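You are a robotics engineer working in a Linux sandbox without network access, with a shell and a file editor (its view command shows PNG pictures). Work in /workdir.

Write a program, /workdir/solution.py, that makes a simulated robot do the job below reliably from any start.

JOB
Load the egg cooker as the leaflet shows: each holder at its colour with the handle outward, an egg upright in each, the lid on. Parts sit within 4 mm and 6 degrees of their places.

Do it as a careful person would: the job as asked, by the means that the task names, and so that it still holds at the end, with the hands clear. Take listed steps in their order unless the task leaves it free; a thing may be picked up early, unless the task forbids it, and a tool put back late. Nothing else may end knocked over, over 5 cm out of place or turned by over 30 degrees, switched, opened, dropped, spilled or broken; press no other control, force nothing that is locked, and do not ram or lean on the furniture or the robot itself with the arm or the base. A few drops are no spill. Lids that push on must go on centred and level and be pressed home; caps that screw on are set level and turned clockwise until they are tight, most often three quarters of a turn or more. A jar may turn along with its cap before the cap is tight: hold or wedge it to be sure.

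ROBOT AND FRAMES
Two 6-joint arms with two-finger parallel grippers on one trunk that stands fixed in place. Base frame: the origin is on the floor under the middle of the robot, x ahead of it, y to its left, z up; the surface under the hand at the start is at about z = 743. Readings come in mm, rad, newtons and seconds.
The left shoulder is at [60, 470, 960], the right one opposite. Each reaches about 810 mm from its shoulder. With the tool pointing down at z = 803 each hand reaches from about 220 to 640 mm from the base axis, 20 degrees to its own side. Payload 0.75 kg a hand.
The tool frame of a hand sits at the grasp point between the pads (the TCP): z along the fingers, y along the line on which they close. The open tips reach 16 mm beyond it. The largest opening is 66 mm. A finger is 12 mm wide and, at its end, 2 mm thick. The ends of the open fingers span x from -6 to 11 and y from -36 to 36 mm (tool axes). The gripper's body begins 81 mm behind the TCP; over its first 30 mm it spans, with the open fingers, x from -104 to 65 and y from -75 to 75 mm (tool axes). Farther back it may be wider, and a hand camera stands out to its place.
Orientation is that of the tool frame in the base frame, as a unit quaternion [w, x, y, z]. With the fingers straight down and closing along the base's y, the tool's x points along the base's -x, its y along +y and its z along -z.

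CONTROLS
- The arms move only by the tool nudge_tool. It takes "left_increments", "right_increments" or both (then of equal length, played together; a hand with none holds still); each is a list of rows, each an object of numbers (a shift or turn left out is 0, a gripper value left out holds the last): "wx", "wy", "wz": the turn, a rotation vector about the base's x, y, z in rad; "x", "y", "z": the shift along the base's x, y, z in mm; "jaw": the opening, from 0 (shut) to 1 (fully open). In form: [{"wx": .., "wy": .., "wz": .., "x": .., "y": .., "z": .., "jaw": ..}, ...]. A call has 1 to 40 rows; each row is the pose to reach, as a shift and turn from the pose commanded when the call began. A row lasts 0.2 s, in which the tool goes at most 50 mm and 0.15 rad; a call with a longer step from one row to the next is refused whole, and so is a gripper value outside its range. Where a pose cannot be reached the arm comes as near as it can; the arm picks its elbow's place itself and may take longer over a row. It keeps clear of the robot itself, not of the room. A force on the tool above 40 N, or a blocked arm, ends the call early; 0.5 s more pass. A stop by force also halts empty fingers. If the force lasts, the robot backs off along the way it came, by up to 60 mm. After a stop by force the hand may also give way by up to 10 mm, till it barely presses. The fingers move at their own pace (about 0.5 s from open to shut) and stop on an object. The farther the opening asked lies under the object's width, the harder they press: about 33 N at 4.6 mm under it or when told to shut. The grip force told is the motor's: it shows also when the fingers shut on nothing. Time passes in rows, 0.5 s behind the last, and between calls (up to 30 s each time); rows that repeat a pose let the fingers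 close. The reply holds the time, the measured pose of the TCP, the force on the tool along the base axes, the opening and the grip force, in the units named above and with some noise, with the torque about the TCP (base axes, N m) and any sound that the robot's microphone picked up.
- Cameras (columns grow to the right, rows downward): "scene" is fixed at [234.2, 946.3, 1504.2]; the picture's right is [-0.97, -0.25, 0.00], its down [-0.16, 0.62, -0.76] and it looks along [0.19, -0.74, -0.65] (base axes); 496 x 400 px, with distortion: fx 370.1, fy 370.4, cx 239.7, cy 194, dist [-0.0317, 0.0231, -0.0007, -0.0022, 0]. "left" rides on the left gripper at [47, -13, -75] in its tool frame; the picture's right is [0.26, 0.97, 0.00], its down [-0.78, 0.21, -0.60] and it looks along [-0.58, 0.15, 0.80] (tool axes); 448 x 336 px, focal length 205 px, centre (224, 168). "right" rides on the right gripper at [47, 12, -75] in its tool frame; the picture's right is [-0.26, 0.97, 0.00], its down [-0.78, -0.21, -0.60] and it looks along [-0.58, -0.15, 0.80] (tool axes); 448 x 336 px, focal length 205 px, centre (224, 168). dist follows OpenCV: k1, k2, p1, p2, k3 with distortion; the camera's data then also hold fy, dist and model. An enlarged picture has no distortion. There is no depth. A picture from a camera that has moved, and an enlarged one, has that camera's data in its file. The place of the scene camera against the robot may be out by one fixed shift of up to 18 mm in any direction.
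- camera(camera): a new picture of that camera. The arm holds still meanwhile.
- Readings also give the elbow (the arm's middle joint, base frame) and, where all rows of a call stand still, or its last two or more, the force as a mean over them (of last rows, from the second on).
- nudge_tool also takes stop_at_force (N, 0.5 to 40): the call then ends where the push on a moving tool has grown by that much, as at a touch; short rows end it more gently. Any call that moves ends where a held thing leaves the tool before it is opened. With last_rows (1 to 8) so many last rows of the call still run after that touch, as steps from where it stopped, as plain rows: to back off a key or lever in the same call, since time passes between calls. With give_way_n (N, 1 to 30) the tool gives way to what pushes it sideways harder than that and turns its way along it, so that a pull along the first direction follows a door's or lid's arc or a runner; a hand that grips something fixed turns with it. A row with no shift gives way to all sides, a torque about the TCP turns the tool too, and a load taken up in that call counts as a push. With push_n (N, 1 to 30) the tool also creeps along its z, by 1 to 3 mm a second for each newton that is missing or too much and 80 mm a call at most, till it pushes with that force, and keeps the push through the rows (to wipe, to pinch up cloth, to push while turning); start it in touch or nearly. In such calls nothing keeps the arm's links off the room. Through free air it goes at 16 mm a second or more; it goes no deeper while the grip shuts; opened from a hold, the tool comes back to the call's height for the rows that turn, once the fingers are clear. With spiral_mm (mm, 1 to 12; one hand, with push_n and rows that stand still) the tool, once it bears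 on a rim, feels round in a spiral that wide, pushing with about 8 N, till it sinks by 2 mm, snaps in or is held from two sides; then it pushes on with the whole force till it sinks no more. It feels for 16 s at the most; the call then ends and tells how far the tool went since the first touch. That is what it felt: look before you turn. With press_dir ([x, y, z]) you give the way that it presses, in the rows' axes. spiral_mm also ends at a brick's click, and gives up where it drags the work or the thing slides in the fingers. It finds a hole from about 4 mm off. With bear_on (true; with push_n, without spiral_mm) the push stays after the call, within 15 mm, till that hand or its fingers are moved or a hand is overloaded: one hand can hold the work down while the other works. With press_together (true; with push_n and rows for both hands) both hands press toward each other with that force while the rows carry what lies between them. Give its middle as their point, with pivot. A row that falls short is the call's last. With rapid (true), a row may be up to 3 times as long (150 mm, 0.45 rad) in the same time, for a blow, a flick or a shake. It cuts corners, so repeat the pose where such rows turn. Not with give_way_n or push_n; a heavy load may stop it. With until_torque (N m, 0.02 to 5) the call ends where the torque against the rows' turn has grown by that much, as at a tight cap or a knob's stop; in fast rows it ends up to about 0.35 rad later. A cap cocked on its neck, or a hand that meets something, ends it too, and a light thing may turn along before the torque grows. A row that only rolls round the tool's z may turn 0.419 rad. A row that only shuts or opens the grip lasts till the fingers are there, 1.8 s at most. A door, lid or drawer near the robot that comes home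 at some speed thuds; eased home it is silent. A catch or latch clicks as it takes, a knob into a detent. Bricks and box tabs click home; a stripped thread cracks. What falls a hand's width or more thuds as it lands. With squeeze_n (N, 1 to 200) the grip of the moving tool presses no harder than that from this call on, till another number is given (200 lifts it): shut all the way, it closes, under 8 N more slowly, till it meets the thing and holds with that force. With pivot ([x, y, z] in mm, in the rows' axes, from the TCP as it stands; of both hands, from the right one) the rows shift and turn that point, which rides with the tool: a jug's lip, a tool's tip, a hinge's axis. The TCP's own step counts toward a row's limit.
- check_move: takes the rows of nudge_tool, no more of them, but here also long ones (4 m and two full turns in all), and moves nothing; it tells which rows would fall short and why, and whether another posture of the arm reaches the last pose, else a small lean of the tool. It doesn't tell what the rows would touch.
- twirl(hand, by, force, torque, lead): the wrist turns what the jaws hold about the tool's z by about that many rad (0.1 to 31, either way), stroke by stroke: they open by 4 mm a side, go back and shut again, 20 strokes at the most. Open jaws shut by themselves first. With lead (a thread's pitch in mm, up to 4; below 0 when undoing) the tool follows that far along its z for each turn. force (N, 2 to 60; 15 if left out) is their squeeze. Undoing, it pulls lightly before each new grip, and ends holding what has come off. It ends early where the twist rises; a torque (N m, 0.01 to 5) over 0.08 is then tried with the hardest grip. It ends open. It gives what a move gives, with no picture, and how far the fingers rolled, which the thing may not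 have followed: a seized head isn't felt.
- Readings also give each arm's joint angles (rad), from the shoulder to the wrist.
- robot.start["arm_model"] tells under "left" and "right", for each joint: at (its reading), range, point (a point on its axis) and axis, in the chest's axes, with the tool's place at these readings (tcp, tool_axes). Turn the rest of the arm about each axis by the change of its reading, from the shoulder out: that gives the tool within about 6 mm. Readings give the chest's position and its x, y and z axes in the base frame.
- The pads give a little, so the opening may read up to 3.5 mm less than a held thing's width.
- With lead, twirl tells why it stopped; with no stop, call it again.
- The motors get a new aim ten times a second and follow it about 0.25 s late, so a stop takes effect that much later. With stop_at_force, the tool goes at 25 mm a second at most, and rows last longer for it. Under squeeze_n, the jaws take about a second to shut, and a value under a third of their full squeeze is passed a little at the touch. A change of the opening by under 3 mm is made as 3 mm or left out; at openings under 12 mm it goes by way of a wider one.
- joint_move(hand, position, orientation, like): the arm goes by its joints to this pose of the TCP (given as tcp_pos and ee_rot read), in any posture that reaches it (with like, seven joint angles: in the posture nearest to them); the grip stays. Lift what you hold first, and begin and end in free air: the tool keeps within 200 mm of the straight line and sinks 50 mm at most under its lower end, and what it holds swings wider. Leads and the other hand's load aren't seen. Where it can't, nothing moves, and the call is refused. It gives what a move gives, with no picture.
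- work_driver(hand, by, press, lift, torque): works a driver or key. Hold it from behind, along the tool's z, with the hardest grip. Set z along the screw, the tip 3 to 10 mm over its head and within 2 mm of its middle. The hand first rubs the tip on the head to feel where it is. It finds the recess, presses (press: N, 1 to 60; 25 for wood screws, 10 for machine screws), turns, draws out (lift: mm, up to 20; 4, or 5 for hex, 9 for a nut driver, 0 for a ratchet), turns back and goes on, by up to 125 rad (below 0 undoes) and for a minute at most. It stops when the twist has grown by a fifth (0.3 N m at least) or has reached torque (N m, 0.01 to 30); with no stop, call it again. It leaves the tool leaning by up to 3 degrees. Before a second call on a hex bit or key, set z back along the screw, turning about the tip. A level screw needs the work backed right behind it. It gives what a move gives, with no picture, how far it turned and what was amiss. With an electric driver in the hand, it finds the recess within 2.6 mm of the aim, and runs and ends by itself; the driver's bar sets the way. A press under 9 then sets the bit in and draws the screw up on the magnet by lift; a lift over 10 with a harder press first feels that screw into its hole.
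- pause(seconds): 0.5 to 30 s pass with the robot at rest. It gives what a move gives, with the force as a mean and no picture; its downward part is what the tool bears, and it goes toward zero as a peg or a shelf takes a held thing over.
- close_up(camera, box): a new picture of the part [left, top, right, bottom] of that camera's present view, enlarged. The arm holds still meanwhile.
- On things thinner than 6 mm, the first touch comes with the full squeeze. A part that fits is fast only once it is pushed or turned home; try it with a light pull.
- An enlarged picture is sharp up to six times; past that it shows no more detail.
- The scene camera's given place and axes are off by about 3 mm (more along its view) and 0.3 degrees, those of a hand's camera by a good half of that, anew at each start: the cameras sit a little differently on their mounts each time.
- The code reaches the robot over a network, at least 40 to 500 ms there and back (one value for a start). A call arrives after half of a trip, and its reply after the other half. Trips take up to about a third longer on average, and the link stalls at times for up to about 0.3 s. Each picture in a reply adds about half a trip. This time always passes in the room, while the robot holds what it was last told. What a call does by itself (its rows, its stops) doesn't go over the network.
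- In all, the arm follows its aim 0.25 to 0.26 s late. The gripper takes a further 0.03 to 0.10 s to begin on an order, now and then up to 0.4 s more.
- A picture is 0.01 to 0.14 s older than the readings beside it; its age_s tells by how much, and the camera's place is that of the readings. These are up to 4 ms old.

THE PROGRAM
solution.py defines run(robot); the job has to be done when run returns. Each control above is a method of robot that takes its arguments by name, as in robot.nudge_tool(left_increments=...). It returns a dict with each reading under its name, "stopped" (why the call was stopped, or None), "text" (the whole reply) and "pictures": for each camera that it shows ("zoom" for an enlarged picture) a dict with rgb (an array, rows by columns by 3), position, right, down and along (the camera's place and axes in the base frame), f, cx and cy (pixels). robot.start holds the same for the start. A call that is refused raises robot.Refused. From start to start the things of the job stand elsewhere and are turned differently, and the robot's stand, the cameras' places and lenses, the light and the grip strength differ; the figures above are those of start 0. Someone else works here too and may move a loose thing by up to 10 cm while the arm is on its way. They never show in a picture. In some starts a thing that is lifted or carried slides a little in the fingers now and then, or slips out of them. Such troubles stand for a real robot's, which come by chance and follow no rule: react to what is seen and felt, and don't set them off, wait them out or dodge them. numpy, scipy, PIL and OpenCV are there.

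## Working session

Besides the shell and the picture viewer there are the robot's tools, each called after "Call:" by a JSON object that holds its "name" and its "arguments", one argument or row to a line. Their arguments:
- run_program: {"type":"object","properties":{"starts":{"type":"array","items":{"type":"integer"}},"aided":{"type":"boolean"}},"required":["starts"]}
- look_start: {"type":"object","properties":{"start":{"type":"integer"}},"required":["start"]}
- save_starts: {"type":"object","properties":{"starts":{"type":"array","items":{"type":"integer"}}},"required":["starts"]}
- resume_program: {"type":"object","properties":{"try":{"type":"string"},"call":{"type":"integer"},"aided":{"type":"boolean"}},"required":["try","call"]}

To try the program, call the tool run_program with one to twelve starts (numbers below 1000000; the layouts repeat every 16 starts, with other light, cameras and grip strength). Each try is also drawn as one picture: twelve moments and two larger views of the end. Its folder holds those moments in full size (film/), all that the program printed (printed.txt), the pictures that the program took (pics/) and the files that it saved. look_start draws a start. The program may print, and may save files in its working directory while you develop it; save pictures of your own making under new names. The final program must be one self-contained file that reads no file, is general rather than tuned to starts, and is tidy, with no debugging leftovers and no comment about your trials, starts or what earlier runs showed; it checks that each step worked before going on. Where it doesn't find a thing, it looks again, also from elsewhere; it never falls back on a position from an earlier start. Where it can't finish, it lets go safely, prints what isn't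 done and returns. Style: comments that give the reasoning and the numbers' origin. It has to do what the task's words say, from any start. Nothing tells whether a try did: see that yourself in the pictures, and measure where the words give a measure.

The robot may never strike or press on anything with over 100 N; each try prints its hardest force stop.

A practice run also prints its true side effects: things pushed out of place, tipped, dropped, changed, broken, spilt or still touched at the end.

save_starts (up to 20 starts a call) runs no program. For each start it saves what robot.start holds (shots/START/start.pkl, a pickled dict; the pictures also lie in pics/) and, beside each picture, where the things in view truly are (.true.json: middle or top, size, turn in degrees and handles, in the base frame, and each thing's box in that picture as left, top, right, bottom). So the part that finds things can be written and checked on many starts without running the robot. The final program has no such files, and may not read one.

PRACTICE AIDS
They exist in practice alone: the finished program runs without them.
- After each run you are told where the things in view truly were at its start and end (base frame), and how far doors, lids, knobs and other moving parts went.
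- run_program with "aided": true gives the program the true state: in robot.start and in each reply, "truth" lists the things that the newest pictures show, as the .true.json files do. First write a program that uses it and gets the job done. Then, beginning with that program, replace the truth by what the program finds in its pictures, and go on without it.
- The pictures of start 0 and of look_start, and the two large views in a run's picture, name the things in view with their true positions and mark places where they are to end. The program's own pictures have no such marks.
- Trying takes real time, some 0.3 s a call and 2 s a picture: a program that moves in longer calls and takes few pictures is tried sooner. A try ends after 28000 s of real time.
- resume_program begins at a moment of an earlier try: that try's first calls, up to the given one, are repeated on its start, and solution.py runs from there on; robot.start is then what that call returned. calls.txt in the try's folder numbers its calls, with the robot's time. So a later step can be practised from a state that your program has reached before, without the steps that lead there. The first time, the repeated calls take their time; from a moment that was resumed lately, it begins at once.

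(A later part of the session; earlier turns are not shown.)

```bash
cd /workdir && cat parts/5_arm.py
```

```text
# ---------------------------------------------------------------------------- cameras and arms

class Camera(Frame):
    def __init__(self, robot, name, belief, parent, deviation):
        picture = robot.start["pictures"][name]
        pose = camera_pose(picture)
        super().__init__(belief, parent, inv(parent.pose) @ pose if parent else pose, deviation)
        self.robot, self.name = robot, name
        self.focal, self.centre = picture["f"], np.array([picture["cx"], picture["cy"]])
        self.size = np.array(picture["rgb"].shape[1::-1])

    def view(self, points, per_mm):
        """A picture of the points with so many pixels to a mm, stitched from close-ups."""
        seen = moved(inv(self.pose), points)
        pixels = seen[:, :2] / np.maximum(seen[:, 2:], 30) * self.focal + self.centre
        zoom = np.clip(per_mm * seen[:, 2].max() / self.focal, 1, 6)   # no detail past six times
        tile = self.size / zoom
        low = np.clip(pixels.min(0), 0, self.size - tile / 2)
        high = np.clip(pixels.max(0), low + tile / 2, self.size)
        counts = np.ceil((high - low) / (0.92 * tile))   # the overlap allows for the distortion
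        size, centre = ((high - low) * zoom).astype(int), (self.centre - low) * zoom
        canvas = np.zeros((size[1], size[0], 4), np.uint8)
        hull = cv2.convexHull(np.float32(pixels))
        for index in lattice(np.arange(counts[0]), np.arange(counts[1])):
            middle = low + (index + 0.5) * (high - low) / counts
            if cv2.pointPolygonTest(hull, middle.tolist(), True) < -0.4 * norm(tile):
                continue
            corner = np.clip(middle - tile / 2, 0, self.size - tile)
            part = np.round(np.r_[corner, corner + tile]).astype(int).tolist()
            picture = self.robot.close_up(camera=self.name, box=part)["pictures"]["zoom"]
            scale = zoom * self.focal / picture["f"]
            offset = centre - 0.5 - scale * (np.array([picture["cx"], picture["cy"]]) - 0.5)
            layer = cv2.warpAffine(cv2.cvtColor(np.uint8(picture["rgb"]), cv2.COLOR_RGB2RGBA),
                                   np.c_[scale * np.eye(2), offset], size.tolist(),
                                   flags=cv2.INTER_CUBIC)
            filled = cv2.erode(layer[..., 3], np.ones((5, 5))) == 255
            canvas[filled] = layer[filled]
        view = View(canvas[..., :3], zoom * self.focal, centre, self)
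        view.free &= cv2.erode(canvas[..., 3], np.ones((11, 11))) > 0
        return view


# The arm as `arm_model` describes it: the upper arm is cranked by BEND, the wrist is spherical.
UPPER_ARM, FOREARM, HAND_LENGTH, BEND = 305.85, 300.0, 199.75, 0.196
LOWEST = np.array([-2.6, -1.7, BEND + 0.16, -2.2, 0.15, -3.04])     # short of the joints' stops,
HIGHEST = np.array([2.6, 1.215, 3.0, 2.2, 2.19, 3.04])              # a straight elbow or wrist
RESERVE = np.array([0, 0.03, 0.15, 0.1, 0.1, 0.12])     # plans leave this much for corrections
REACH = 596.0   # from shoulder to wrist, with that reserve
PARKED = np.array([1.3, -0.6, 1.9, 0, 1.5, 0])      # swung outward, clear of the scene's view
SLACK = doubt(0.6, 0.6, 0.1, 0.1)   # what constant joint offsets leave unexplained at the tool


class Arm(Frame):
    """One arm.  As a frame it is the tool, and its six errors are those of the joint readings.

    Joint angles here leave out the reading's idle third one, and count alike on both sides.
    """

    def __init__(self, robot, world, side):
        super().__init__(world.belief, None, None, DEG * np.array([0.7, 0.7, 0.7, 2.5, 2.5, 2.5]))
        sign = 1 if side == "left" else -1
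        self.robot, self.world, self.side = robot, world, side
        self.shoulder = np.array([60.0, 470 * sign, 960])
        self.mirror = np.array([-sign, 1, 1, -sign, 1, -sign])
        self.parked = PARKED * (sign, 1, 1, 1, 1, 1)
        self.held = self.command = None
        self.read(robot.start)
        self.tool = Frame(world.belief, self, np.eye(4), SLACK)
        self.camera = Camera(robot, side, world.belief, self.tool, doubt(1.7, 2.2, 0.2, 0.2))

    def read(self, reply):
        self.reply = reply
        self.reading = np.delete(reply[f"{self.side}_joint angles"], 2) * self.mirror
        self.opening = reply[f"{self.side}_width"]

    @property
    def joints(self):
        return self.reading + self.belief.errors[self.slot]

    @property
    def local(self):
        return self.forward(self.joints)[0]

    def forward(self, joints):
        """The tool's pose and the places of the wrist and the elbow."""
        turn, lift, bend, roll, pitch, spin = np.moveaxis(joints, -1, 0)
        upper_arm = about("z", turn) @ about("y", lift + BEND)
        forearm = about("z", turn) @ about("y", lift + bend)
        tool = forearm @ about("z", roll) @ about("y", pitch) @ about("z", spin)
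        elbow = self.shoulder + UPPER_ARM * upper_arm[..., :3, 2]
        wrist = elbow + FOREARM * forearm[..., :3, 2]
        tool[..., :3, 3] = wrist + HAND_LENGTH * tool[..., :3, 2]
        return tool, wrist, elbow

    def inverse(self, tool):
        """The joint angles, elbow up; beyond the arm's reach they lie outside the limits."""
        x, y, z = np.moveaxis(tool[..., :3, 3] - HAND_LENGTH * tool[..., :3, 2] - self.shoulder, -1, 0)
        bend = np.arccos(np.clip((x * x + y * y + z * z - UPPER_ARM ** 2 - FOREARM ** 2)
                                 / (2 * UPPER_ARM * FOREARM), -1, 1))
        turn = np.arctan2(y, x)
        lift = (np.arctan2(np.hypot(x, y), z)
                - np.arctan2(FOREARM * np.sin(bend), UPPER_ARM + FOREARM * np.cos(bend)))
        hand = about("y", -lift - bend) @ about("z", -turn) @ tool
        return np.stack([turn, lift - BEND, bend + BEND, np.arctan2(hand[..., 1, 2], hand[..., 0, 2]),
                         tilt_of(hand), np.arctan2(hand[..., 2, 1], -hand[..., 2, 0])], -1)

    def joints_for(self, tool):
        return self.inverse(tool @ inv(self.tool.local))

    def allows(self, joints, reserve=1.0):
        reading, margin = joints - self.belief.errors[self.slot], reserve * RESERVE
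        return ((reading > LOWEST + margin) & (reading < HIGHEST - margin)).all(-1)

    def drawn_in(self, tool, reach=REACH):
        """The poses, shifted level toward the shoulder as far as the reach demands."""
        wrist = tool[..., :3, 3] - HAND_LENGTH * tool[..., :3, 2] - self.shoulder
        out = norm(wrist[..., :2], axis=-1)
        excess = np.maximum(out - np.sqrt(np.maximum(reach ** 2 - wrist[..., 2] ** 2, 4e4)), 0)
        return shift(-wrist[..., 0] * excess / out, -wrist[..., 1] * excess / out) @ tool

    def room(self, joints, opening, things):
        """The least distance of the hand and the forearm from the things and the table."""
        tool, wrist, elbow = self.forward(joints)
        points = moved(np.float32(tool), np.float32(hand_skin(opening)))
        forearm = np.linspace(wrist, elbow, 9, axis=-2)
        return np.minimum.reduce([clearance(points, things),
                                  points[..., 2].min(-1) - self.world.height,
                                  clearance(forearm, things, 70) - 45])

    def lead(self, joints, directions):
        """By how much the command has to lead the joints, against gravity and friction.

        Weights (kg), softness (rad per N m) and friction (rad) are fitted to slow moves.
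        """
        def energy(angles):
            tool, wrist, elbow = self.forward(angles)
            return 0.00981 * (0.86 * elbow[..., 2] + 0.88 * wrist[..., 2] + 0.32 * tool[..., 2, 3])
        load = (energy(joints[:, None] + 1e-4 * np.eye(6)) - energy(joints)[:, None]) / 1e-4
        friction = (3.7, 3.2, 4.5, 2.5, 2, 4.5) + np.abs(load) * (0, 1.25, 1.1, 0, 0, 0)
        return (load * (0, 2.8, 2.8, 4, 4, 0) + directions * friction) / 1000

    def at_ease(self):
        """The command that holds the arm where it is without straining against anything."""
        return np.clip(self.reading + self.lead(self.reading[None], 0)[0], LOWEST, HIGHEST)

    def take_over(self):
        """Rows count from the commanded pose, which is known only once it has been given."""
        self.command = self.at_ease()
        pose = self.forward(self.command)[0]
        turn = np.roll(Rotation.from_matrix(pose[:3, :3]).as_quat(), 1)
        try:
            self.read(self.robot.joint_move(hand=self.side, position=pose[:3, 3].tolist(),
                                            orientation=turn.tolist(),
                                            like=list(self.reply[f"{self.side}_joint angles"])))
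        except self.robot.Refused:
            debug_say("joint_move refused")  # DEBUG
            self.command = self.reading

    def send(self, commands, opening=None, **options):
        """One call of nudge_tool, with a row for each set of commanded joint angles."""
        start, poses = self.forward(self.command)[0], self.forward(commands)[0]
        steps = np.c_[poses[:, :3, 3] - start[:3, 3], untwist(poses @ inv(start))[:, 3:]]
        jaw = {} if opening is None else {"jaw": float(np.clip(opening / 66, 0, 1))}
        rows = [dict(zip(("x", "y", "z", "wx", "wy", "wz"), step), **jaw) for step in steps.tolist()]
        before = self.reading
        self.read(self.robot.nudge_tool(**{f"{self.side}_increments": rows}, **options))
        self.command = commands[-1]
        self.tool.fade(0.98 * np.exp(-norm(self.reading - before)), SLACK)
        debug_send(self, commands, opening, options)  # DEBUG
        reason = self.reply["stopped"] or next((key for key in self.reply if "reach" in key), None)
        if reason:
            self.take_over()
            raise Trouble(f"the {self.side} arm stopped: {reason}")

    def follow(self, path, pace=45.0, opening=None):
        """Move through true joint angles, with the tool going up to `pace` mm in a row."""
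        track = [self.joints]
        for goal in path:
            poses = self.forward(np.linspace(track[-1], goal, 21))[0]
            steps = untwist(inv(poses[:-1]) @ poses[1:])
            rows = 20 * max(norm(steps[:, :3], axis=1).max() / pace,
                            norm(steps[:, 3:], axis=1).max() / 0.09)
            track += list(np.linspace(track[-1], goal, int(rows) + 2)[1:])
        track = np.array(track) - self.belief.errors[self.slot]
        directions = np.clip(np.diff(track, axis=0) / 0.001, -1, 1)
        commands = np.clip(track[1:] + self.lead(track[1:], directions), LOWEST, HIGHEST)
        # A call's turn is a single rotation vector, so it has to stay well under half a turn.
        for part in np.array_split(commands, np.ceil(len(commands) / 26)):
            self.send(part, opening)

    def settle(self, tool, points, tolerance, keen=(0, 0, 0)):
        """Correct the pose until these points of the tool are within `tolerance` of their aims.

        Height counts half, and a miss along the direction `keen` threefold.
        """
        goal, extra = self.joints_for(tool), 0
        for attempt in range(14):
            miss = moved(tool, points) - moved(self.tool.pose, points)
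            miss = np.maximum(norm(miss * (1, 1, 0.5), axis=1), 3 * np.abs(miss @ keen))
            debug_settle(self, tool, miss)  # DEBUG
            if miss.max() < tolerance * max(1, attempt / 7):    # friction scatters by about 0.6 mm
                break
            before = goal - self.joints
            self.follow([goal + extra], 10)
            after = goal - self.joints      # a joint that sticks is urged on
            extra = np.where(before * after > 0, extra + np.clip(0.6 * after, -0.003, 0.003), 0)

    def press(self, tool, depth):
        """Aim below a pose, by the joints that a force from below would load.

        Aiming straight down would bend the wrist on as well and drag the thing by about 2 mm.
        """
        joints = self.joints_for(tool)
        slopes = (self.forward(joints + 1e-4 * np.eye(6))[0] - self.forward(joints)[0])[:, 2, 3] / 1e-4
        self.follow([joints - depth * slopes / (slopes @ slopes)], 3)

    def grip(self, opening, **options):
        """Work the fingers.  They shake the arm, which would creep if it were under strain."""
        self.send(self.at_ease()[None])
        self.send(np.tile(self.command, (3, 1)), opening, **options)

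    def hide(self, view):
        """Leave out of a view what this arm covers in it."""
        back = inv(view.camera.pose)
        for finger in finger_sections(self.opening, FINGER[:, 0]):
            for piece in np.concatenate([finger[:-1], finger[1:]], 1):
                view.cover(moved(back @ self.tool.pose, piece), 6)
        if view.camera is not self.camera:
            view.cover(moved(back @ self.tool.pose, HAND), 6)
            _, wrist, elbow = self.forward(self.joints)
            for link in moved(back, np.array([[wrist, elbow], [elbow, self.shoulder]])):
                view.cover(link, 45 * view.focal / max(link[:, 2].min(), 200))

    def look(self):
        picture = self.robot.camera(camera=self.side)["pictures"][self.side]
        view = View(picture["rgb"], self.camera.focal, self.camera.centre, self.camera)
        self.hide(view)
        return view
```

```bash
cd /workdir && cat parts/6_plan.py
```

```text
# ------------------------------------------------------------------------------------ planning

class Grasps:
    """The ways to hold one kind of thing: tool poses in its frame, with widths and costs.

    A pinch is given by the place of the finger tips' middle, the width there, the directions
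    in which the fingers may close, and a cost.  The tool may lean about the closing line, and
    by `rolls` across it, and the tips may reach `beyond` that place: the farther, the safer.
    """

    def __init__(self, shape, squeeze, pinches, rolls=(0,), beyond=(0,)):
        self.squeeze = squeeze
        leans = np.arange(-78, 79, 6 if len(rolls) > 1 else 4.875)
        rows = np.vstack([[(*tips, width, cost, *rest) for rest in lattice(azimuths, leans, rolls, beyond)]
                          for tips, width, azimuths, cost in pinches])
        azimuth, lean, roll = rows[:, 5:8].T * DEG
        poses = (shift(*rows[:, :3].T) @ about("z", azimuth) @ about("x", roll)
                 @ about("y", np.pi + lean) @ shift(z=rows[:, 8]) @ shift(*-TIP))
        skin = moved(poses, hand_skin(rows[:, 3] + 10))
        free = shape.distance(skin.reshape(-1, 3)).reshape(len(rows), -1).min(1) > 1.5
        self.poses, self.widths = poses[free], rows[free, 3]
        # Over its fingers the camera at (47, -75) sees a wedge from -3 to 24 degrees off the tool's z.
        x, _, z = np.moveaxis(moved(inv(poses), shape.edges[:, :3]), -1, 0)
        in_sight = (np.abs(np.arctan2(47 - x, z + 75) - 10.5 * DEG) < 13.5 * DEG).sum(1)
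        blind = 3 * np.maximum(1 - in_sight / 70, 0) if len(shape.edges) else 0
        self.costs = (rows[:, 4] + blind + (lean / (40 * DEG)) ** 2 + (roll / (14 * DEG)) ** 2
                      + 0.4 * (max(beyond) - rows[:, 8]))[free]


GRASPS = {
    GUARD: Grasps(GUARD, 200, [((0, 0, 20), 4, [0], 0), ((0, 0, 22), 44, [90], 3)]),
    GRID: Grasps(GRID, 200, [((0, 0, 36), 4, [0], 0), ((0, 0, 38), 44, [90], 3)]),
    HOLDER: Grasps(HOLDER, 200, [(KNOB - (0, 0, 3), 12, [0, 180], 0),
                                 (KNOB - (0, 0, 3), 18, [90, 270], 0.5)], beyond=[2]),
    LID: Grasps(LID, 200, [((0, 0, 24), 22, range(0, 180, 15), 0)], beyond=[4]),
    EGG: Grasps(EGG, 12, [((0, 0, EGG_WAIST), 43, [0], 0)], range(-21, 22, 7), beyond=[1, 5]),
}
WIDE_GAP, NARROW_GAP = 22.0, 6.0    # how much wider than a thing the fingers are: on the table, elsewhere
REGRASP = 2.5   # what setting a thing down and taking it anew costs in itself


class Place:
    """Where a thing stands or is to stand, relative to the frame that carries it.

    The last `depth` mm of the way there are a close fit; above them it keeps `aside`.
    """

    def __init__(self, shape, parent, local, depth=0.0, aside=(0, 0, 0)):
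        self.shape, self.parent, self.local, self.depth = shape, parent, local, depth
        self.gap = NARROW_GAP if isinstance(parent, Thing) else WIDE_GAP
        self.aside = parent.pose[:3, :3] @ aside
        under = PEDESTAL.high[0] + 15 - moved(self.pose, shape.corners)[:, 0].min()
        self.aside[0] += max(under, 0)

    @property
    def pose(self):
        return self.parent.pose @ self.local

    def turns(self):
        """The turns about z with which the thing stands there just as well."""
        return about("z", np.arange(0, 359 * DEG, self.shape.period or 10 * DEG))

    def error(self, thing):
        """How far the thing's middle is from its place there, in mm, and its turn in degrees."""
        middle = shift(z=self.shape.high[2] / 2)
        pose = inv(self.pose @ middle) @ thing.pose @ middle
        yaw = wrapped(yaw_of(pose), self.shape.period) if self.shape.period else 0
        return untwist(pose @ about("z", yaw - yaw_of(pose))) / doubt(1, 1, 1, 1)


class Planner:
    def __init__(self, world, arms):
        self.world, self.arms = world, arms

    def others(self, thing):
        return [other for other in self.world.things if other is not thing]

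    def cruise(self):
        """The height at which things pass over all but the leaflet, even over those not yet found."""
        unknown = (HOLDER if self.world.all(LEAFLET) else LEAFLET).high[2] + self.world.height
        held = [arm.held for arm in self.arms]
        return 22 + max([unknown] + [thing.surroundings(0)[:, 2].max() for thing in self.world.things
                                     if thing.shape is not LEAFLET and thing not in held])

    def way_up(self, arm, tools, place):
        """The tool poses along which a held thing leaves its place: [..., step, pose]."""
        first = place.depth + 10
        rises = np.r_[0, first, np.linspace(first + 8, max(self.cruise() - place.pose[2, 3], first + 12), 5)]
        aside = np.outer(rises > first, place.aside)
        poses = shift(aside[:, 0], aside[:, 1], rises) @ tools[..., None, :, :]
        poses[..., 2:, :, :] = arm.drawn_in(poses[..., 2:, :, :], REACH + (4 if arm.held else 0))
        return poses

    def way_back(self, arm, tools):
        """The tool poses along which the empty hand leaves a grasp: back, then up."""
        back = tools[..., None, :, :] @ shift(z=-np.array([0.0, 20, 45]))
        last = back[..., 2:, :, :]
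        rise = np.maximum(self.cruise() + 20 - last[..., 2, 3], 20) * (0.4, 1)
        return np.concatenate([back, arm.drawn_in(shift(z=rise) @ last)], -3)

    def access(self, arm, thing, place, grasps, openings):
        """The cost of taking or leaving the thing at the place: [turn, grasp].

        Once the thing is in the hand, the reserves that the plan kept may be used up.
        """
        reserve, least = (0.2, -4) if arm.held else (1, 0)
        tools = place.pose @ place.turns()[:, None] @ grasps
        openings = np.broadcast_to(openings, tools.shape[:2])
        others, lifted = self.others(thing), self.way_up(arm, tools, place)
        joints = arm.inverse(np.concatenate([self.way_back(arm, tools), lifted[:, :, 1::2]], 2))
        room = np.where(arm.allows(joints, reserve).all(2)
                        & arm.allows(arm.inverse(lifted), reserve).all(2), 25.0, -np.inf)
        for step in range(joints.shape[2]):
            alive = room > least
            if alive.any():
                room[alive] = np.minimum(room[alive],
                                         arm.room(joints[alive, step], openings[alive], others))
        # Where the arm has to draw in as it lifts, the thing needs room beside its straight way.
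        poses = lifted[:, :, 2:] @ inv(grasps)[:, None]
        sway = norm(poses[..., :2, 3] - place.pose[:2, 3] - place.aside[:2], axis=-1)
        check = (sway > 1) & (room > least)[..., None]
        if check.any():
            check[check] = clearance(moved(poses[check], thing.shape.skin), others) < 6 + least
            room[check.any(2)] = -np.inf
        # The hand follows its path to within about 3 mm, so coming closer than 8 mm has a cost.
        return np.where(room > least, (np.maximum(8 - room, 0) / 3) ** 2, np.inf)

    def options(self, thing, place):
        """The cost of each grasp at the place, and the best turn for it: [arm, grasp] each."""
        grasps = GRASPS[thing.shape]
        costs = np.array([self.access(arm, thing, place, grasps.poses, grasps.widths + place.gap)
                          for arm in self.arms])
        return costs.min(1) + grasps.costs / 2, costs.argmin(1)

    def free_spots(self, thing):
        """A few roomy spots on the table at which the thing can be set down and taken anew."""
        others, radius = self.others(thing), norm(thing.shape.high - thing.shape.low) / 2
        spots = lattice(np.arange(200, 620, 15), np.arange(-450, 600, 15), [self.world.height])
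        room = clearance(spots[:, None] + lattice([0], [0], (3, 20, 60, 100)), others, 200) - radius
        reaches = np.array([norm(spots[:, :2] - arm.shoulder[:2], axis=1) for arm in self.arms])
        chosen = []
        for reach in [reaches.max(0)] * 3 + [reaches.min(0)]:   # for both arms, then for either
            cost = np.maximum(reach - 540, 0) + 2 * np.maximum(60 - room, 0) \
                + 0.05 * norm(spots - thing.pose[:3, 3], axis=1)
            cost[room < 15] = np.inf
            for spot in chosen:
                cost[norm(spots - spot, axis=1) < 55] = np.inf
            if np.isfinite(cost.min()):
                chosen.append(spots[cost.argmin()])
        return chosen

    def stops(self, thing):
        """Places on the table for the thing: upright, and lying too if it lies now."""
        rests = thing.shape.rests
        lying = max(rests, key=lambda rest: rest[2, :3] @ thing.pose[2, :3])
        for spot in self.free_spots(thing):
            for yaw in np.arange(0, 360, 30) * DEG:
                if yaw < (thing.shape.period or 1e-3):
                    yield Place(thing.shape, self.world.table, flat(*spot[:2], 0, yaw))
                if lying is not rests[0]:
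                    yield Place(thing.shape, self.world.table, flat(*spot[:2], 0, yaw) @ lying)

    def first_leg(self, thing, start, goal):
        """How to move the thing next: arm, grasp, turn, and the goal or a place on the way."""
        taking, turns = self.options(thing, start)
        places, leaving = [goal], self.options(thing, goal)[0][None]
        costs = taking + leaving
        for stop in self.stops(thing):
            if costs.min() < taking.min() + leaving[0].min() + REGRASP + 1:
                break
            places.append(stop)
            leaving = np.vstack([leaving, self.options(thing, stop)[0][None]])
            onward = np.r_[0, np.full(len(places) - 1, np.inf)][:, None, None]
            for _ in range(3):  # the cost from each stop on, by way of up to three in all
                onward[1:] = REGRASP + (leaving[1:] + (leaving + onward).min(0)).min((1, 2), keepdims=True)
            costs = taking + leaving + onward
        if not np.isfinite(costs.min()):
            debug_say("no way", taking.min(1), leaving[0].min(1))  # DEBUG
            raise Trouble(f"there is no way to bring the {thing} to its place")
        target, arm, grasp = np.unravel_index(costs.argmin(), costs.shape)
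        debug_say("plan", thing, "take", taking.min(1), "leave", leaving[0].min(1), "->", self.arms[arm].side, round(costs.min(), 1), places[target].pose[:3, 3] if target else "goal", "tilt", round(180 - tilt_of(GRASPS[thing.shape].poses[grasp]) / DEG), "w", GRASPS[thing.shape].widths[grasp], "up in tool", GRASPS[thing.shape].poses[grasp][2, :3] / DEG)  # DEBUG
        return self.arms[arm], grasp, start.turns()[turns[arm, grasp]], places[target]

    def route(self, arm, goal):
        """Joint angles to pass on the way to `goal`, so that the hand and its load stay clear."""
        others, ends = self.others(arm.held), np.array([arm.joints, goal])
        routes = [[arm.joints, goal]]
        for rise, reach in lattice((30, 70, 130), (REACH, 520, 440)):
            raised = arm.inverse(arm.drawn_in(shift(z=rise) @ arm.forward(ends)[0], reach))
            routes.append([arm.joints, *np.clip(raised, LOWEST + RESERVE, HIGHEST - RESERVE), goal])
        rooms = []
        for route in routes:
            joints = np.vstack([np.linspace(a, b, 3 + int(np.abs(b - a) @ (30, 30, 25, 12, 12, 6)))
                                for a, b in zip(route, route[1:])])
            room = arm.room(joints, 66.0, others)
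            if arm.held:
                skin = moved(arm.forward(joints)[0] @ arm.held.local, arm.held.shape.skin)
                room = np.minimum.reduce([room, clearance(skin, others),
                                          skin[..., 2].min(1) - self.world.height])
            rooms.append(room.min())
            if rooms[-1] > min(18, room[0] - 2, room[-1] - 2):
                return route[1:]
        if max(rooms) < 4:
            raise Trouble(f"the {arm.side} arm has no clear way")
        return routes[int(np.argmax(rooms))][1:]

    def viewpoints(self, arm, point):
        """Safe joint angles at which the hand's camera sees the point above its fingers."""
        azimuth, lean, roll, distance = lattice(np.arange(0, 360, 30) * DEG, np.array([12, 28, 44]) * DEG,
                                                np.arange(0, 360, 45) * DEG, (240, 330, 440)).T
        eyes = shift(*point) @ about("z", azimuth) @ about("y", np.pi - lean) @ shift(z=-distance)
        tools = eyes @ about("z", roll) @ about("x", -20 * DEG) @ inv(arm.camera.local)
        joints = arm.inverse(tools)
        good = arm.allows(joints) & (tools[:, 2, 3] > self.cruise() + 40) & (tools[:, 2, 2] < -0.6)
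        good[good] = arm.room(joints[good], 66.0, self.world.things) >= 25
        for thing in self.world.all(COOKER) + self.world.all(LEAFLET):
            back = inv(thing.pose)
            good &= ~thing.shape.hides(moved(back, eyes[:, :3, 3]), moved(back, point)[0], 0)
        costs = distance / 100 + 2 * lean
        return joints[good][np.argsort(costs[good], kind="stable")]
```

```bash
cd /workdir && cat parts/7_job.py
```

```text
# ------------------------------------------------------------------------------------- the job

WANTED = {COOKER: 1, LEAFLET: 1, GUARD: 1, GRID: 1, LID: 1, BOARD: 1, EGG: 6, HOLDER: 6}
CELLS = [(x, side) for side in (1, -1) for x in COLUMNS]    # the leaflet fills the far row first
STEPS = ([(GUARD, None), (GRID, None)] + [(HOLDER, cell) for cell in CELLS]
         + [(EGG, cell) for cell in CELLS] + [(LID, None)])


class Job:
    def __init__(self, robot):
        self.world = World()
        self.scene = Camera(robot, "scene", self.world.belief, None, doubt(10, 10, 0.3, 0.3))
        self.arms = [Arm(robot, self.world, side) for side in ("left", "right")]
        self.planner = Planner(self.world, self.arms)
        self.marks = {}     # cell: the colour of its mark on the rim
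        self.loaded = {}    # step: the thing that has been seen to sit in its place

    @property
    def cooker(self):
        return self.world.all(COOKER)[0]

    # ---- looking

    def overview(self, points, per_mm):
        """The scene camera's picture of the points, without what the arms hide."""
        view = self.scene.view(points, per_mm)
        for arm in self.arms:
            arm.hide(view)
        return view

    def confirm(self, view, thing):
        """Take in all that a picture shows; True if the thing is among it, moved a little or not."""
        for other in self.planner.others(thing):
            if other.shape is not LEAFLET and self.world.share_in_view(view, other) > 0.2:
                self.world.observe(view, other)
        return self.world.track(view, thing)

    def read_marks(self, view):
        pose = inv(view.camera.pose) @ self.cooker.pose
        blockers = self.world.blockers(view, self.cooker)
        for x, side in CELLS:
            mark, metal = (view.colour(moved(pose @ shift(x, side * MARK_ROW, RIM),
                                             lattice(along, (-2, 2), [0])), blockers)
                           for along in ((-10, -3, 3, 10), (-28, -23, 23, 28)))
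            name = colour_name(mark, metal)
            if name:
                self.marks.setdefault((x, side), []).append(name)

    def missing(self):
        return [shape for shape, count in WANTED.items() if len(self.world.all(shape)) < count]

    def take_stock(self, view, area):
        """Forget the loose things that have gone from their places, and find those missing."""
        for thing in list(self.world.things):
            if self.world.share_in_view(view, thing) > 0.5 and not self.world.track(view, thing) \
                    and thing.shape is not COOKER and thing.parent is self.world.table:
                self.world.forget(thing)
        for shape in self.missing():
            self.world.discover(view, shape, WANTED[shape] - len(self.world.all(shape)), area)

    def survey(self):
        self.park()
        heights = self.world.height + np.array([-8, 157])
        view = self.overview(lattice(WORK_AREA[::2], WORK_AREA[1::2], heights), 1.0)
        self.take_stock(view, WORK_AREA)
        return view

    def search(self, overview):
        """Look with the hands for what is still missing, first where the overview is blind."""
        spots = lattice(np.arange(230, 860, 40), np.arange(-560, 780, 40), [self.world.height + 20])
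        spots = spots[clearance(spots[:, None], self.world.things) > 20]
        doubts = np.where(overview.shows(spots, self.world), 0.05, 1.0)
        for shape in self.world.vacated.keys() & self.missing():
            doubts[norm(spots - self.world.vacated[shape], axis=1) < 130] *= 8
        for _ in range(10):
            if not self.missing():
                break
            spot = spots[(np.exp(-(norm(spots[:, None] - spots, axis=2) / 70) ** 2) @ doubts).argmax()]
            near = norm(spots - spot, axis=1)
            for arm in sorted(self.arms, key=lambda arm: norm(arm.shoulder - spot)):
                postures = self.planner.viewpoints(arm, spot)
                if len(postures):
                    debug_say("search", spot, arm.side, [NAMES[s] for s in self.missing()])  # DEBUG
                    self.travel(arm, postures[0], 66)
                    view = arm.look()
                    self.take_stock(view, np.r_[spot[:2] - 190, spot[:2] + 190])
                    doubts[view.shows(spots, self.world) & (near < 160)] *= 0.1
                    break
            doubts[near < 70] *= 0.1

    def calibrate(self, arm):
        """Look at the cooker from postures that differ as much as they can."""
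        postures = self.planner.viewpoints(arm, self.cooker.pose[:3, 3] + (0, 0, RIM))
        postures = postures[np.abs(postures[:, 5]) < 2.2]
        novelty, visited = -np.abs(postures[:, 5]), []
        for _ in range(5):
            visited.append(postures[novelty.argmax()])
            self.travel(arm, visited[-1])
            view = arm.look()
            if self.confirm(view, self.cooker):
                self.read_marks(view)
            novelty = norm(postures[:, None] - visited, axis=2).min(1)

    def prepare(self):
        for arm in self.arms:
            arm.take_over()
        for arm in self.arms:
            arm.follow([np.r_[arm.joints[0], arm.parked[1:]], arm.parked], 35)
        overview = self.survey()
        for arm in self.arms[::-1]:
            self.calibrate(arm)
        self.search(overview)
        debug_say("cooker", self.cooker.pose[:3, 3], yaw_of(self.cooker.pose) / DEG, self.marks)  # DEBUG

    # ---- moving things

    def park(self, but=None):
        for arm in self.arms:
            if arm is not but and norm(arm.joints - arm.parked) > 0.3:
                arm.follow(self.planner.route(arm, arm.parked), 38)

    def travel(self, arm, joints, opening=None):
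        self.park(but=arm)
        arm.follow(self.planner.route(arm, joints), 25 if arm.held else 38, opening)

    def check_hold(self, arm, thorough=False):
        """Measure how the thing sits in the fingers, since it may have slid."""
        thing = arm.held
        thing.loosen(np.r_[0.5, 0.05, 0.5, 0.3 * DEG, 0.7 * DEG, 0.3 * DEG], arm.tool.pose @ shift(*TIP))
        seen = self.confirm(arm.look(), thing)
        if thorough or not seen:
            seen |= self.confirm(self.overview(thing.surroundings(12), 2), thing)
        debug_say("in hand", seen, arm.opening, untwist(self.hold @ thing.local) / doubt(1, 1, 1, 1), debug_truth(arm, thing) if thorough else "")  # DEBUG
        return seen

    def pick(self, arm, thing, start, grasp, turn):
        grasps = GRASPS[thing.shape]
        hold, width = turn @ grasps.poses[grasp], grasps.widths[grasp]
        self.hold = hold  # DEBUG

        def way():
            return self.planner.way_back(arm, thing.pose @ hold)
        self.travel(arm, arm.joints_for(way()[-1]), width + start.gap)
        for steps in ([3, 2], [1], []):
            view = arm.look()
            if self.world.share_in_view(view, thing) > 0.4 and not self.confirm(view, thing):
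                self.world.forget(thing)
                raise Trouble(f"the {thing} is no longer where it was")
            if steps:
                arm.follow(arm.joints_for(way()[steps]), 20)
        arm.settle(way()[1], TIP[None], start.gap / 6)
        arm.follow(arm.joints_for(way()[:1]), 8)
        # A finger that meets a standing egg 1 mm early rolls it by over 2 degrees.
        arm.settle(way()[0], TIP[None], 1.2, way()[0][:3, 1] * (thing.shape is EGG))
        debug_say("at grasp", untwist(inv(way()[0]) @ arm.tool.pose) / doubt(1, 1, 1, 1))  # DEBUG
        arm.grip(0, squeeze_n=grasps.squeeze)
        debug_say("closed", arm.opening, untwist(inv(way()[0]) @ arm.tool.pose) / doubt(1, 1, 1, 1), debug_truth(arm, thing) if thing.shape is EGG else "")  # DEBUG
        if not max(width - 5, width / 2) < arm.opening < width + 3:
            raise Trouble(f"the fingers shut to {arm.opening} mm instead of on the {thing}")
        tips = arm.tool.pose @ shift(*TIP)      # the fingers have centred the thing between them
        off_centre = (inv(tips) @ way()[0] @ shift(*TIP))[1, 3]
        thing.attach(arm.tool, shift(*-off_centre * tips[:3, 1]) @ thing.pose)
        thing.loosen(np.r_[1, 0.3, 1, np.full(3, 1.5 * DEG)], tips)
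        arm.held = thing
        arm.follow(arm.joints_for(self.planner.way_up(arm, arm.tool.pose, start)[1:]), 12)
        if not self.check_hold(arm):
            raise Trouble(f"the {thing} is not seen in the hand")

    def put(self, arm, place):
        thing = arm.held
        costs = self.planner.access(arm, thing, place, inv(thing.local)[None], arm.opening + place.gap)[:, 0]
        debug_say("put costs", costs.min())  # DEBUG
        if not np.isfinite(costs.min()):
            raise Trouble(f"the {thing} does not fit its place as it is held")
        turn = place.turns()[costs.argmin()]

        def tool(rise=0.0):
            return shift(z=rise) @ place.pose @ turn @ inv(thing.local)

        def height():
            return thing.pose[2, 3] - place.pose[2, 3]

        def lower(rise, pace):
            heights = np.linspace(height(), rise, 2 + int(abs(height() - rise) / 10))[1:]
            arm.follow(arm.joints_for(tool(heights)), pace)
            debug_say("down", rise, place.error(thing), arm.reply[arm.side + "_wrist_force"])  # DEBUG

        def steady(rise):
            arm.settle(tool(rise), moved(thing.local, thing.shape.corners[::2]), 1.2)
            debug_say("hover", place.error(thing))  # DEBUG

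        self.travel(arm, arm.joints_for(self.planner.way_up(arm, tool(), place)[-1]))
        self.check_hold(arm, thorough=thing.shape is EGG)
        arm.follow(arm.joints_for(self.planner.way_up(arm, tool(), place)[:0:-1]), 12)
        for _ in range(4):
            self.check_hold(arm, thorough=thing.shape is EGG and not place.depth)
            steady(place.depth + 6)
            if place.depth > 15:
                lower(place.depth - 12, 5)
                self.check_hold(arm)
                if height() > place.depth - 6 or norm(place.error(thing)[3:5]) > 3:
                    lower(place.depth + 8, 8)
                    continue
                lower(6, 8)
            steady(4)
            if thing.shape is EGG and place.parent is self.world.table:
                # Dragged along the table by 2 mm an egg tips over, so it is let go just above it.
                for rise in (1.5, 1, 0.5, 0):
                    if height() > 1.8:
                        lower(rise, 3)
            else:
                lower(0, 3)
                for depth in (2.5, 4.5, 7):    # until the thing stays behind the command
                    arm.press(tool(), depth)
                    debug_say("press", depth, place.error(thing), arm.reply[arm.side + "_wrist_force"])  # DEBUG
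                    if height() > 2.2 - depth:
                        break
            if height() < 4:
                break
            lower(place.depth + 8, 8)
        else:
            raise Trouble(f"the {thing} does not go down into its place")
        debug_say("before release", debug_truth(arm, thing) if thing.shape is EGG else "")  # DEBUG
        self.let_go(arm, place.parent)
        way = self.planner.way_back(arm, arm.tool.pose)
        arm.follow(arm.joints_for(way[1:3]), 10)
        seen = self.confirm(arm.look(), thing)
        arm.follow(arm.joints_for(way[3:]), 20)
        debug_say("left", seen, place.error(thing), debug_truth(arm, thing))  # DEBUG
        if not seen:
            self.world.forget(thing)
            raise Trouble(f"the {thing} did not stay where it was put")

    def let_go(self, arm, support):
        """Open the fingers as wide as there is room for."""
        thing, arm.held = arm.held, None
        thing.attach(support, thing.pose)
        thing.loosen(doubt(1.5, 1.5, 2, 2), shift(*thing.middle))
        gaps = np.linspace(NARROW_GAP, WIDE_GAP + 2, 7)
        joints = arm.joints_for(self.planner.way_back(arm, arm.tool.pose)[:3])
        roomy = [arm.room(joints, arm.opening + gap, self.planner.others(thing)).min() > 3 for gap in gaps]
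        arm.grip(arm.opening + max(gaps[roomy], default=NARROW_GAP))

    def place_of(self, thing, goal):
        """The thing's present place, with the depth from which it has to be lifted straight."""
        if thing.parent is goal.parent:
            return Place(thing.shape, thing.parent, thing.local, goal.depth)
        raised = thing.shape is EGG and thing.pose[2, 3] > self.world.height + EGG_IN_BOARD / 2
        return Place(thing.shape, thing.parent, thing.local, 10 * raised)

    def bring(self, thing, goal):
        for _ in range(6):
            start = self.place_of(thing, goal)
            arm, grasp, turn, target = self.planner.first_leg(thing, start, goal)
            self.pick(arm, thing, start, grasp, turn)
            self.put(arm, target)
            if target is goal:
                return
        raise Trouble(f"the {thing} gets no nearer to its place")

    # ---- the leaflet's steps

    def place_for(self, shape, cell):
        if shape is GUARD:      # its feet are set in, so the close fit begins at the plate
            return Place(shape, self.cooker, shift(z=FLOOR), RIM - FLOOR - 8)
        if shape is GRID:
            return Place(shape, self.cooker, shift(z=FLOOR + GUARD_PLATE), RIM - FLOOR - GUARD_PLATE)
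        if shape is LID:        # it passes between the handles
            return Place(shape, self.cooker, shift(z=RIM - LID_RIB), 48)
        if shape is EGG:        # it keeps away from the handle's stem for as long as it can
            return Place(shape, self.loaded[HOLDER, cell], shift(z=EGG_IN_RING), 6, (0, -7, 0))
        grid = self.loaded[GRID, None]
        square = about("z", np.pi * round(yaw_of(grid.local) / np.pi))
        return Place(shape, grid, square @ flat(cell[0], cell[1] * ROW, 0, (cell[1] - 1) * np.pi / 2), GRID_WALL)

    def part_for(self, shape, cell):
        parts = [thing for thing in self.world.all(shape) if thing not in self.loaded.values()]
        if shape is HOLDER:
            names = self.marks.get(cell, [None])
            parts = [thing for thing in parts if thing.colour == max(names, key=names.count)]
        if not parts:
            raise Trouble(f"the {NAMES[shape]} that comes next is not found")
        return min(parts, key=lambda thing: min(norm(thing.pose[:3, 3] - arm.shoulder) for arm in self.arms))

    def set_aside(self, arm):
        """Put the held thing down on the table, standing or else lying."""
        for place in self.planner.stops(arm.held):
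            try:
                return self.put(arm, place)
            except Trouble:
                if not arm.held:
                    return
        raise RuntimeError("holding")

    def free_hands(self):
        for arm in self.arms:
            if arm.held:
                arm.grip(0)
                if arm.opening < 2:
                    self.world.forget(arm.held)
                    arm.held = None
            if arm.tool.pose[2, 3] < self.planner.cruise() + 10 and not arm.held:
                arm.grip(arm.opening + 8)
                arm.follow(arm.joints_for(self.planner.way_back(arm, arm.tool.pose)[1:]), 15)
            if arm.held:
                rise = self.planner.cruise() - arm.held.surroundings(0)[:, 2].min()
                if rise > 0:
                    arm.follow(arm.joints_for(arm.drawn_in(shift(z=np.linspace(0, rise, 8)[1:]) @ arm.tool.pose, REACH + 4)), 12)
                self.set_aside(arm)

    def load(self):
        for step in STEPS[len(self.loaded):]:
            for attempt in range(4):
                try:
                    part = self.part_for(*step)
                    self.bring(part, self.place_for(*step))
                    self.loaded[step] = part
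                    debug_save(self)  # DEBUG
                    break
                except Trouble as trouble:
                    print("Trying again:", trouble)
                    debug_say("TROUBLE", trouble)  # DEBUG
                    self.free_hands()
                    self.search(self.survey())
            else:
                raise Trouble("gave up")
        self.park()


def run(robot):
    job = Job(robot)
    try:
        job.prepare()
        debug_save(job)  # DEBUG
        job.load()
        debug_end(job)  # DEBUG
    except (Trouble, RuntimeError) as trouble:
        print("Not done:", trouble)
```

```bash
cd /workdir && cat parts/debug.py build.py dev/t_opt.py dev/mkresume.py dev/replay.py dev/ed.py; ls dev runs shots; cat dev/off5.py dev/off6.py
```

```text
import pickle, time, os
np.set_printoptions(precision=1, suppress=True, linewidth=170)
DBG = dict(n=0, draw=True, cand=False, send=False, fit=True, dir='.')
def overlay(view, items, scale=2):
    im = np.clip(255 * (np.clip(view.image, 0, 255) / 255) ** 0.7, 0, 255).astype(np.uint8)[:, :, ::-1].copy()
    im[view.free == 0] = im[view.free == 0] // 2 + np.uint8([50, 0, 0])
    im = cv2.resize(im, None, fx=scale, fy=scale, interpolation=cv2.INTER_CUBIC)
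    for shape, pose, blockers in items:
        edges = view.visible(shape, pose, blockers)
        if len(edges) < 2: continue
        t, n, f = view.nearest_edges(pose, edges, 3)
        px = view.pixels(moved(pose, edges[:, :3]))
        ok = f & (np.abs(((t - px) * n).sum(1)) < 1.2)
        for p, k in zip(px, ok):
            cv2.circle(im, tuple(int(a) for a in np.round(((p + .5) * scale - .5) * 16)), 18 if scale > 1 else 12, (0, 255, 0) if k else (0, 0, 255), -1, cv2.LINE_AA, 4)
    return im
def debug_fit(view, thing, pose, blockers, quality, hits, step, surprise):
    import sys
    f = sys._getframe(2)
    main = f.f_code.co_name != 'confirm'
    if not main and not DBG.get('all'): return
    DBG['n'] += 1
    if DBG['fit']:
        log(f"   fit#{DBG['n']} {view.camera.name} {thing}: q={quality:.2f} hits={hits} step={step[:3]} {step[3:] / DEG} s={surprise:.0f}")
    if thing.shape is EGG and DBG.get('eggs') and view.image.shape[1] < 600:
        pickle.dump(dict(image=cv2.imencode('.png', np.uint8(view.image.round()))[1], free=cv2.imencode('.png', view.free)[1], focal=view.focal, centre=view.centre, cam=view.camera.pose, name=view.camera.name, pose=pose,
                         prior=thing.pose, held=type(thing.parent.parent).__name__ == 'Arm', blockers=[(NAMES[s], p) for s, p in blockers]), open(f"egg{DBG['n']:03d}.pkl", 'wb'))
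    if DBG['draw']:
        im = overlay(view, [(thing.shape, pose, blockers)], 2 if view.image.shape[1] < 600 else 1)
        if view.image.shape[1] >= 600:
            c = view.pixels(moved(pose, thing.shape.corners)); lo = np.maximum(c.min(0) - 40, 0).astype(int); hi = (c.max(0) + 40).astype(int)
            im = im[lo[1]:max(hi[1], lo[1] + 5), lo[0]:max(hi[0], lo[0] + 5)]
        if im.size: cv2.imwrite(f"{DBG['dir']}/fit{DBG['n']:03d}.jpg", im, [cv2.IMWRITE_JPEG_QUALITY, 85])
def debug_cand(view, shape, pose, quality, hits, needed):
    if DBG['cand']:
        w = view.camera.pose @ pose
        print(f"      cand {NAMES[shape]} {w[:3, 3]} yaw {yaw_of(w) / DEG:.0f} q={quality:.2f} hits={hits}/{needed:.0f}")
def debug_settle(arm, tool, miss):
    if DBG.get('settle'): print(f"      settle {miss.max():.1f} dq={1000 * (arm.joints_for(tool) - arm.joints)}")
def debug_truth(arm, thing):
    if 'truth' not in arm.robot.start: return ''
    c = moved(thing.pose, thing.shape.corners).mean(0)
    t = arm.robot.camera(camera=arm.side).get('truth') or []
    t = [x for x in t if NAMES[thing.shape].split()[-1] == x['name'].split()[-1] and norm(np.array(x['centre']) - c) < 35]
    return f"est {c} tilt {tilt_of(thing.pose) / DEG:.1f} truth " + str([(x['centre'], x['tilt'], x['yaw']) for x in t])
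def debug_end(job):
    robot = job.scene.robot
    if 'truth' not in robot.start: return
    truth = robot.camera(camera='scene')['truth']
    rows = []
    for (shape, cell), thing in job.loaded.items():
        local = {GUARD: (0, 0, 47), GRID: (0, 0, 68), LID: (0, 0, 120)}.get(shape) or (cell[0], cell[1] * (44 if shape is HOLDER else 39), 99 if shape is HOLDER else 76)
        want = moved(job.cooker.pose, np.array([local], float))[0]
        c = [x for x in truth if x['name'].split()[-1] == NAMES[shape].split()[-1] and norm(np.array(x['centre']) - want) < 30]
        if c: rows.append((shape, np.array(c[0]['centre']) - want, c[0]['tilt']))
    off = np.median([r[1] for r in rows], 0)
    print('END offset', off, *[f"{NAMES[s].split()[-1]}:" + ','.join(f"{norm(e - off):.1f}/{t}" for k, e, t in rows if k is s) for s in (GUARD, GRID, HOLDER, EGG, LID)])
def debug_save(job):
    keep = [(o, o.robot) for o in [job.scene] + job.arms + [a.camera for a in job.arms]]
    reps = [a.reply for a in job.arms]
    names = {id(v): k for k, v in globals().items() if isinstance(v, Shape) or (isinstance(v, type) and v.__module__ == Job.__module__)}
    def enc(o, memo):
        if isinstance(o, Shape): return ('shape', names[id(o)])
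        if id(type(o)) in names:
            if id(o) not in memo:
                memo[id(o)] = None
                memo[id(o)] = (names[id(type(o))], {k: enc(v, memo) for k, v in o.__dict__.items() if k not in ('robot', 'reply')})
            return ('ref', id(o))
        if isinstance(o, (list, tuple)): return (type(o).__name__, [enc(x, memo) for x in o])
        if isinstance(o, dict): return ('dict', [(enc(k, memo), enc(v, memo)) for k, v in o.items()])
        return ('val', o)
    memo = {}
    pickle.dump((enc(job, memo), memo), open(f"job{len(job.loaded):02d}.pkl", 'wb'))
    log('saved', len(job.loaded), 't =', max(r['time'] for r in reps))
def debug_load(path, robot=None):
    root, memo = pickle.load(open(path, 'rb')) if isinstance(path, str) else pickle.loads(path)
    objs = {k: object.__new__(globals()[v[0]]) for k, v in memo.items()}
    def dec(e):
        k, v = e
        return (globals()[v] if k == 'shape' else objs[v] if k == 'ref' else [dec(x) for x in v] if k == 'list' else tuple(dec(x) for x in v) if k == 'tuple'
                else {dec(a): dec(b) for a, b in v} if k == 'dict' else v)
    for k, (n, d) in memo.items():
        objs[k].__dict__.update({a: dec(b) for a, b in d.items()}); objs[k].robot = robot
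    job = dec(root)
    if robot:
        for a in job.arms: a.read(robot.start)
    return job
def log(*a):
    if DBG.get('screen'): print(*a)
    else:
        with open('log.txt', 'a') as f: print(*a, file=f)
def debug_say(*a):
    log(f"[{DBG.get('t', 0):.0f}]", *a)
def debug_send(arm, commands, opening, options):
    r = arm.reply; DBG['t'] = r['time']
    odd = [l for l in r['text'].split('\n') if 'reach' in l or 'stopped' in l or 'sound' in l or 'heard' in l]
    if DBG['send'] or odd:
        log(f"      send {arm.side} t={r['time']} rows={len(commands)} tcp={arm.tool.pose[:3, 3]} F={r[arm.side + '_wrist_force']} w={arm.opening} g={r[arm.side + '_finger_force']}", odd or '')


"""python3 build.py [final | extra.py ...]  -> solution.py ; also writes dev/lib.py"""
import sys,glob,re
parts=sorted(glob.glob('/workdir/parts/[0-9]*.py'))
src=''.join(open(p).read() for p in parts)
dbg=open('/workdir/parts/debug.py').read()
open('/workdir/dev/lib.py','w').write(src+'\n'+dbg)
if sys.argv[1:]==['final']:
    out=''.join(l for l in src.splitlines(True) if not l.rstrip().endswith('# DEBUG')).rstrip()+'\n'
elif sys.argv[1:]==['lib']: sys.exit()
else:
    out=src+'\n'+dbg+''.join(open(p).read() for p in sys.argv[1:])
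compile(out,'solution.py','exec')
open('/workdir/solution.py','w').write(out)
print(len(out.splitlines()),'lines')
DBG.update(settle=False, eggs=True)
"""mkresume.py run_folder n [body.py] -> solution.py that resumes from jobNN.pkl"""
import os,sys,re,subprocess,zlib,base64
d,n=sys.argv[1],int(sys.argv[2])
t=float(re.findall(rf'saved {n} t = ([\d.]+)',open(d+('/log.txt' if os.path.exists(d+'/log.txt') else '/printed.txt')).read())[-1])
lines=open(d+'/calls.txt').read().split('\n')
for l in lines:
    m=re.findall(r'([\d.]+) s',l)
    if m and abs(float(m[0])-t)<2.5: print(l[:110])
blob=base64.b64encode(zlib.compress(open(f'{d}/job{n:02d}.pkl','rb').read())).decode()
body=open(sys.argv[3]).read() if len(sys.argv)>3 else 'def body(job):\n    job.load()\n'
open('/tmp/res.py','w').write(f'''
import zlib,base64
{body}
def run(robot):
    job=debug_load(zlib.decompress(base64.b64decode("{blob}")),robot)
    try: body(job)
    except (Trouble,RuntimeError) as e: print("Not done:",e)
''')
subprocess.run(['python3','/workdir/build.py','/workdir/dev/t_opt.py','/tmp/res.py'])
import sys,json,glob,os
sys.path.insert(0,'/workdir/dev')
from lib import *
def pic(f):
    d=json.load(open(f[:-4]+'.json'));d['rgb']=cv2.imread(f)[:,:,::-1].copy();return d
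class Fake:
    def __init__(s,run):
        n=int(run.split('start')[1])
        s.start=pickle.load(open(f'/workdir/shots/{n}/start.pkl','rb')) if os.path.exists(f'/workdir/shots/{n}') else pickle.load(open(f'{run}/start.pkl','rb'))
        s.files=[f for f in sorted(glob.glob(run+'/pics/*.png'),key=lambda f:int(os.path.basename(f).split('_')[0])) if not os.path.basename(f).startswith('000')]
        s.zooms=[f for f in s.files if 'zoom' in f];s.next=None
    def close_up(s,**k): return dict(pictures=dict(zoom=pic(s.zooms.pop(0))))
    def camera(s,camera): return dict(pictures={camera:s.next})
def begin(run):
    robot=Fake(run);job=Job(robot)
    for a in job.arms: a.reading=a.parked.copy()
    return robot,job
def look(job,f,opening=66):
    arm=job.arms['right' in os.path.basename(f)];p=pic(f);arm.robot.next=p
    before=arm.reading;arm.reading=arm.inverse(camera_pose(p)@inv(arm.camera.base));arm.opening=opening
    arm.tool.fade(0.98*np.exp(-norm(arm.reading-before)),SLACK)
    return arm,arm.look()
if __name__=='__main__':
    DBG.update(draw=False,screen=True,fit=False)
    import lib; lib.debug_say=lambda *a:0
    for run in [a for a in sys.argv[1:] if a[0]!='-']:
        DBG.update(fit=False)
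        robot,job=begin(run);job.survey()
        DBG.update(fit='-q' not in sys.argv,all='-a' in sys.argv)
        for f in [f for f in robot.files if 'zoom' not in f][:10]:
            if '-l' in sys.argv: DBG['fit']='left' in f
            arm,v=look(job,f);job.confirm(v,job.cooker)
        T=json.load(open(f"/workdir/shots/{run.split('start')[1]}/pics/000_scene.true.json"))['things']
        E=np.array([min((x.middle-t['centre'] for x in job.world.things),key=norm) for t in T]);E=E[norm(E,axis=1)<25]
        print(run,[NAMES[s] for s in job.missing()],'offset',E.mean(0),'scatter',E.std(0),*[np.r_[a.belief.errors[a.slot]/DEG,a.belief.errors[a.camera.slot][:3]] for a in job.arms])
def rep(path,old,new,count=1):
    path='/workdir/parts/'+path if not path.startswith('/') else path
    s=open(path).read()
    assert s.count(old)>=1,('not found',old[:60])
    assert count==0 or s.count(old)==count,('count',s.count(old),old[:60])
    open(path,'w').write(s.replace(old,new))
def between(path,start,end,new):
    """replace from `start` up to (not including) `end`"""
    path='/workdir/parts/'+path if not path.startswith('/') else path
    s=open(path).read();assert s.count(start)==1,(s.count(start),start)
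    i=s.index(start);j=s.index(end,i+1) if end else len(s)
    open(path,'w').write(s[:i]+new+s[j:])
dev:
base0.py
base1.py
cal.pkl
ed.py
f1.py
f2.py
hand.py
lib.py
m1.py
m2.py
m3.py
m4.py
m5.py
m6.py
m7.py
mkresume.py
off1.py
off2.py
off3.py
off4.py
off5.py
off6.py
replay.py
t_mosaic.py
t_opt.py
u.py
vis0.py

runs:
002_start1
003_start3
005_start3
006_start0
006_start1
006_start2
006_start3
006_start4
006_start5
006_start6
006_start7
007_start19
007_start3
008_start3
008_start8
009_start0
010_start0
010_start1
010_start10
010_start11
010_start12
010_start2
010_start3
010_start4
010_start5
010_start6
010_start7
010_start8
010_start9
011_start1
012_start1
013_start1
014_start1
015_start1
016_start1
017_start1
018_start1
019_start1
020_start1
021_start1
022_start0
022_start2
022_start3
022_start4
022_start5
022_start6
022_start7
022_start8
023_start4

shots:
0
1
10
1007
11
12
13
14
15
16
19
2
23
3
39
4
5
500007
6
7
8
9
from lib import *
job=debug_load('../runs/015_start1/job05.pkl');pl=job.planner
for step in STEPS[5:]:
    th=job.part_for(*step);goal=job.place_for(*step)
    start=Place(th.shape,job.world.table,inv(job.world.table.pose)@th.pose)
    print(step[1],end=' ')
    try: arm,g,turn,t=pl.first_leg(th,start,goal)
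    except Trouble as e: print(e)
    th.attach(goal.parent,goal.pose,doubt(1,1,1,1));job.loaded[step]=th
from lib import *
from scipy.spatial import cKDTree
job=debug_load('../runs/016_start1/job08.pkl');pl=job.planner;w=job.world
def G(az,lean,roll,beyond=4):
    return shift(z=EGG_WAIST)@about('z',az*DEG)@about('x',roll*DEG)@about('y',np.pi+lean*DEG)@shift(z=beyond)@shift(*-TIP)
rows=lattice(np.arange(0,360,10),np.arange(-48,49,4),np.arange(-32,33,4))
for cell in [(70,1),(0,1)]:
  for beyond in (4,0):
    P=job.loaded[HOLDER,cell].pose@shift(z=5.5)
    T=P@G(*rows.T,beyond)
    room=np.minimum(clearance(moved(T,hand_skin(48.)),w.things),clearance(moved(T@shift(z=-25),hand_skin(48.)),w.things))
    print(cell,beyond)
    for mr in (0,8,16,24,32):
        k=np.abs(rows[:,2])<=mr;i=np.argmax(np.where(k,room,-99));print('  roll<=',mr,rows[i],round(room[i],1),(room[k]>2).sum())
# hand-over
dense=np.vstack([finger_sections(0,np.arange(16,-73,-3.)).reshape(-1,3)])
def skin(o):
    f=finger_sections(o,np.arange(16,-73,-3.)).reshape(-1,3)
    h=np.vstack([box_skin(b,6) for b in [box(0,0,19,77,-100,-73),box(0,0,34,45,-104,-95),box(52,0,13,26,-96,-74),box(-88,0,27,27,-138,-93),box(-14,0,28,20,-135,-88),box(0,0,30,30,-225,-135)]])
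    return np.vstack([f,h])
for gl in (-60,-48,48,60):
    tree=cKDTree(moved(G(0,gl,0),np.vstack([skin(42),skin(52)])))
    r2=lattice(np.arange(0,360,10),np.arange(-32,33,8),np.arange(-24,25,8))
    d=np.array([tree.query(moved(G(*r),hand_skin(54.)),distance_upper_bound=15)[0].min() for r in r2])
    o=np.argsort(-d)[:5];print(gl,'table clear',moved(G(0,gl,0),hand_skin(60.))[:,2].min().round(),[(r2[i].tolist(),d[i].round(1)) for i in o])
```

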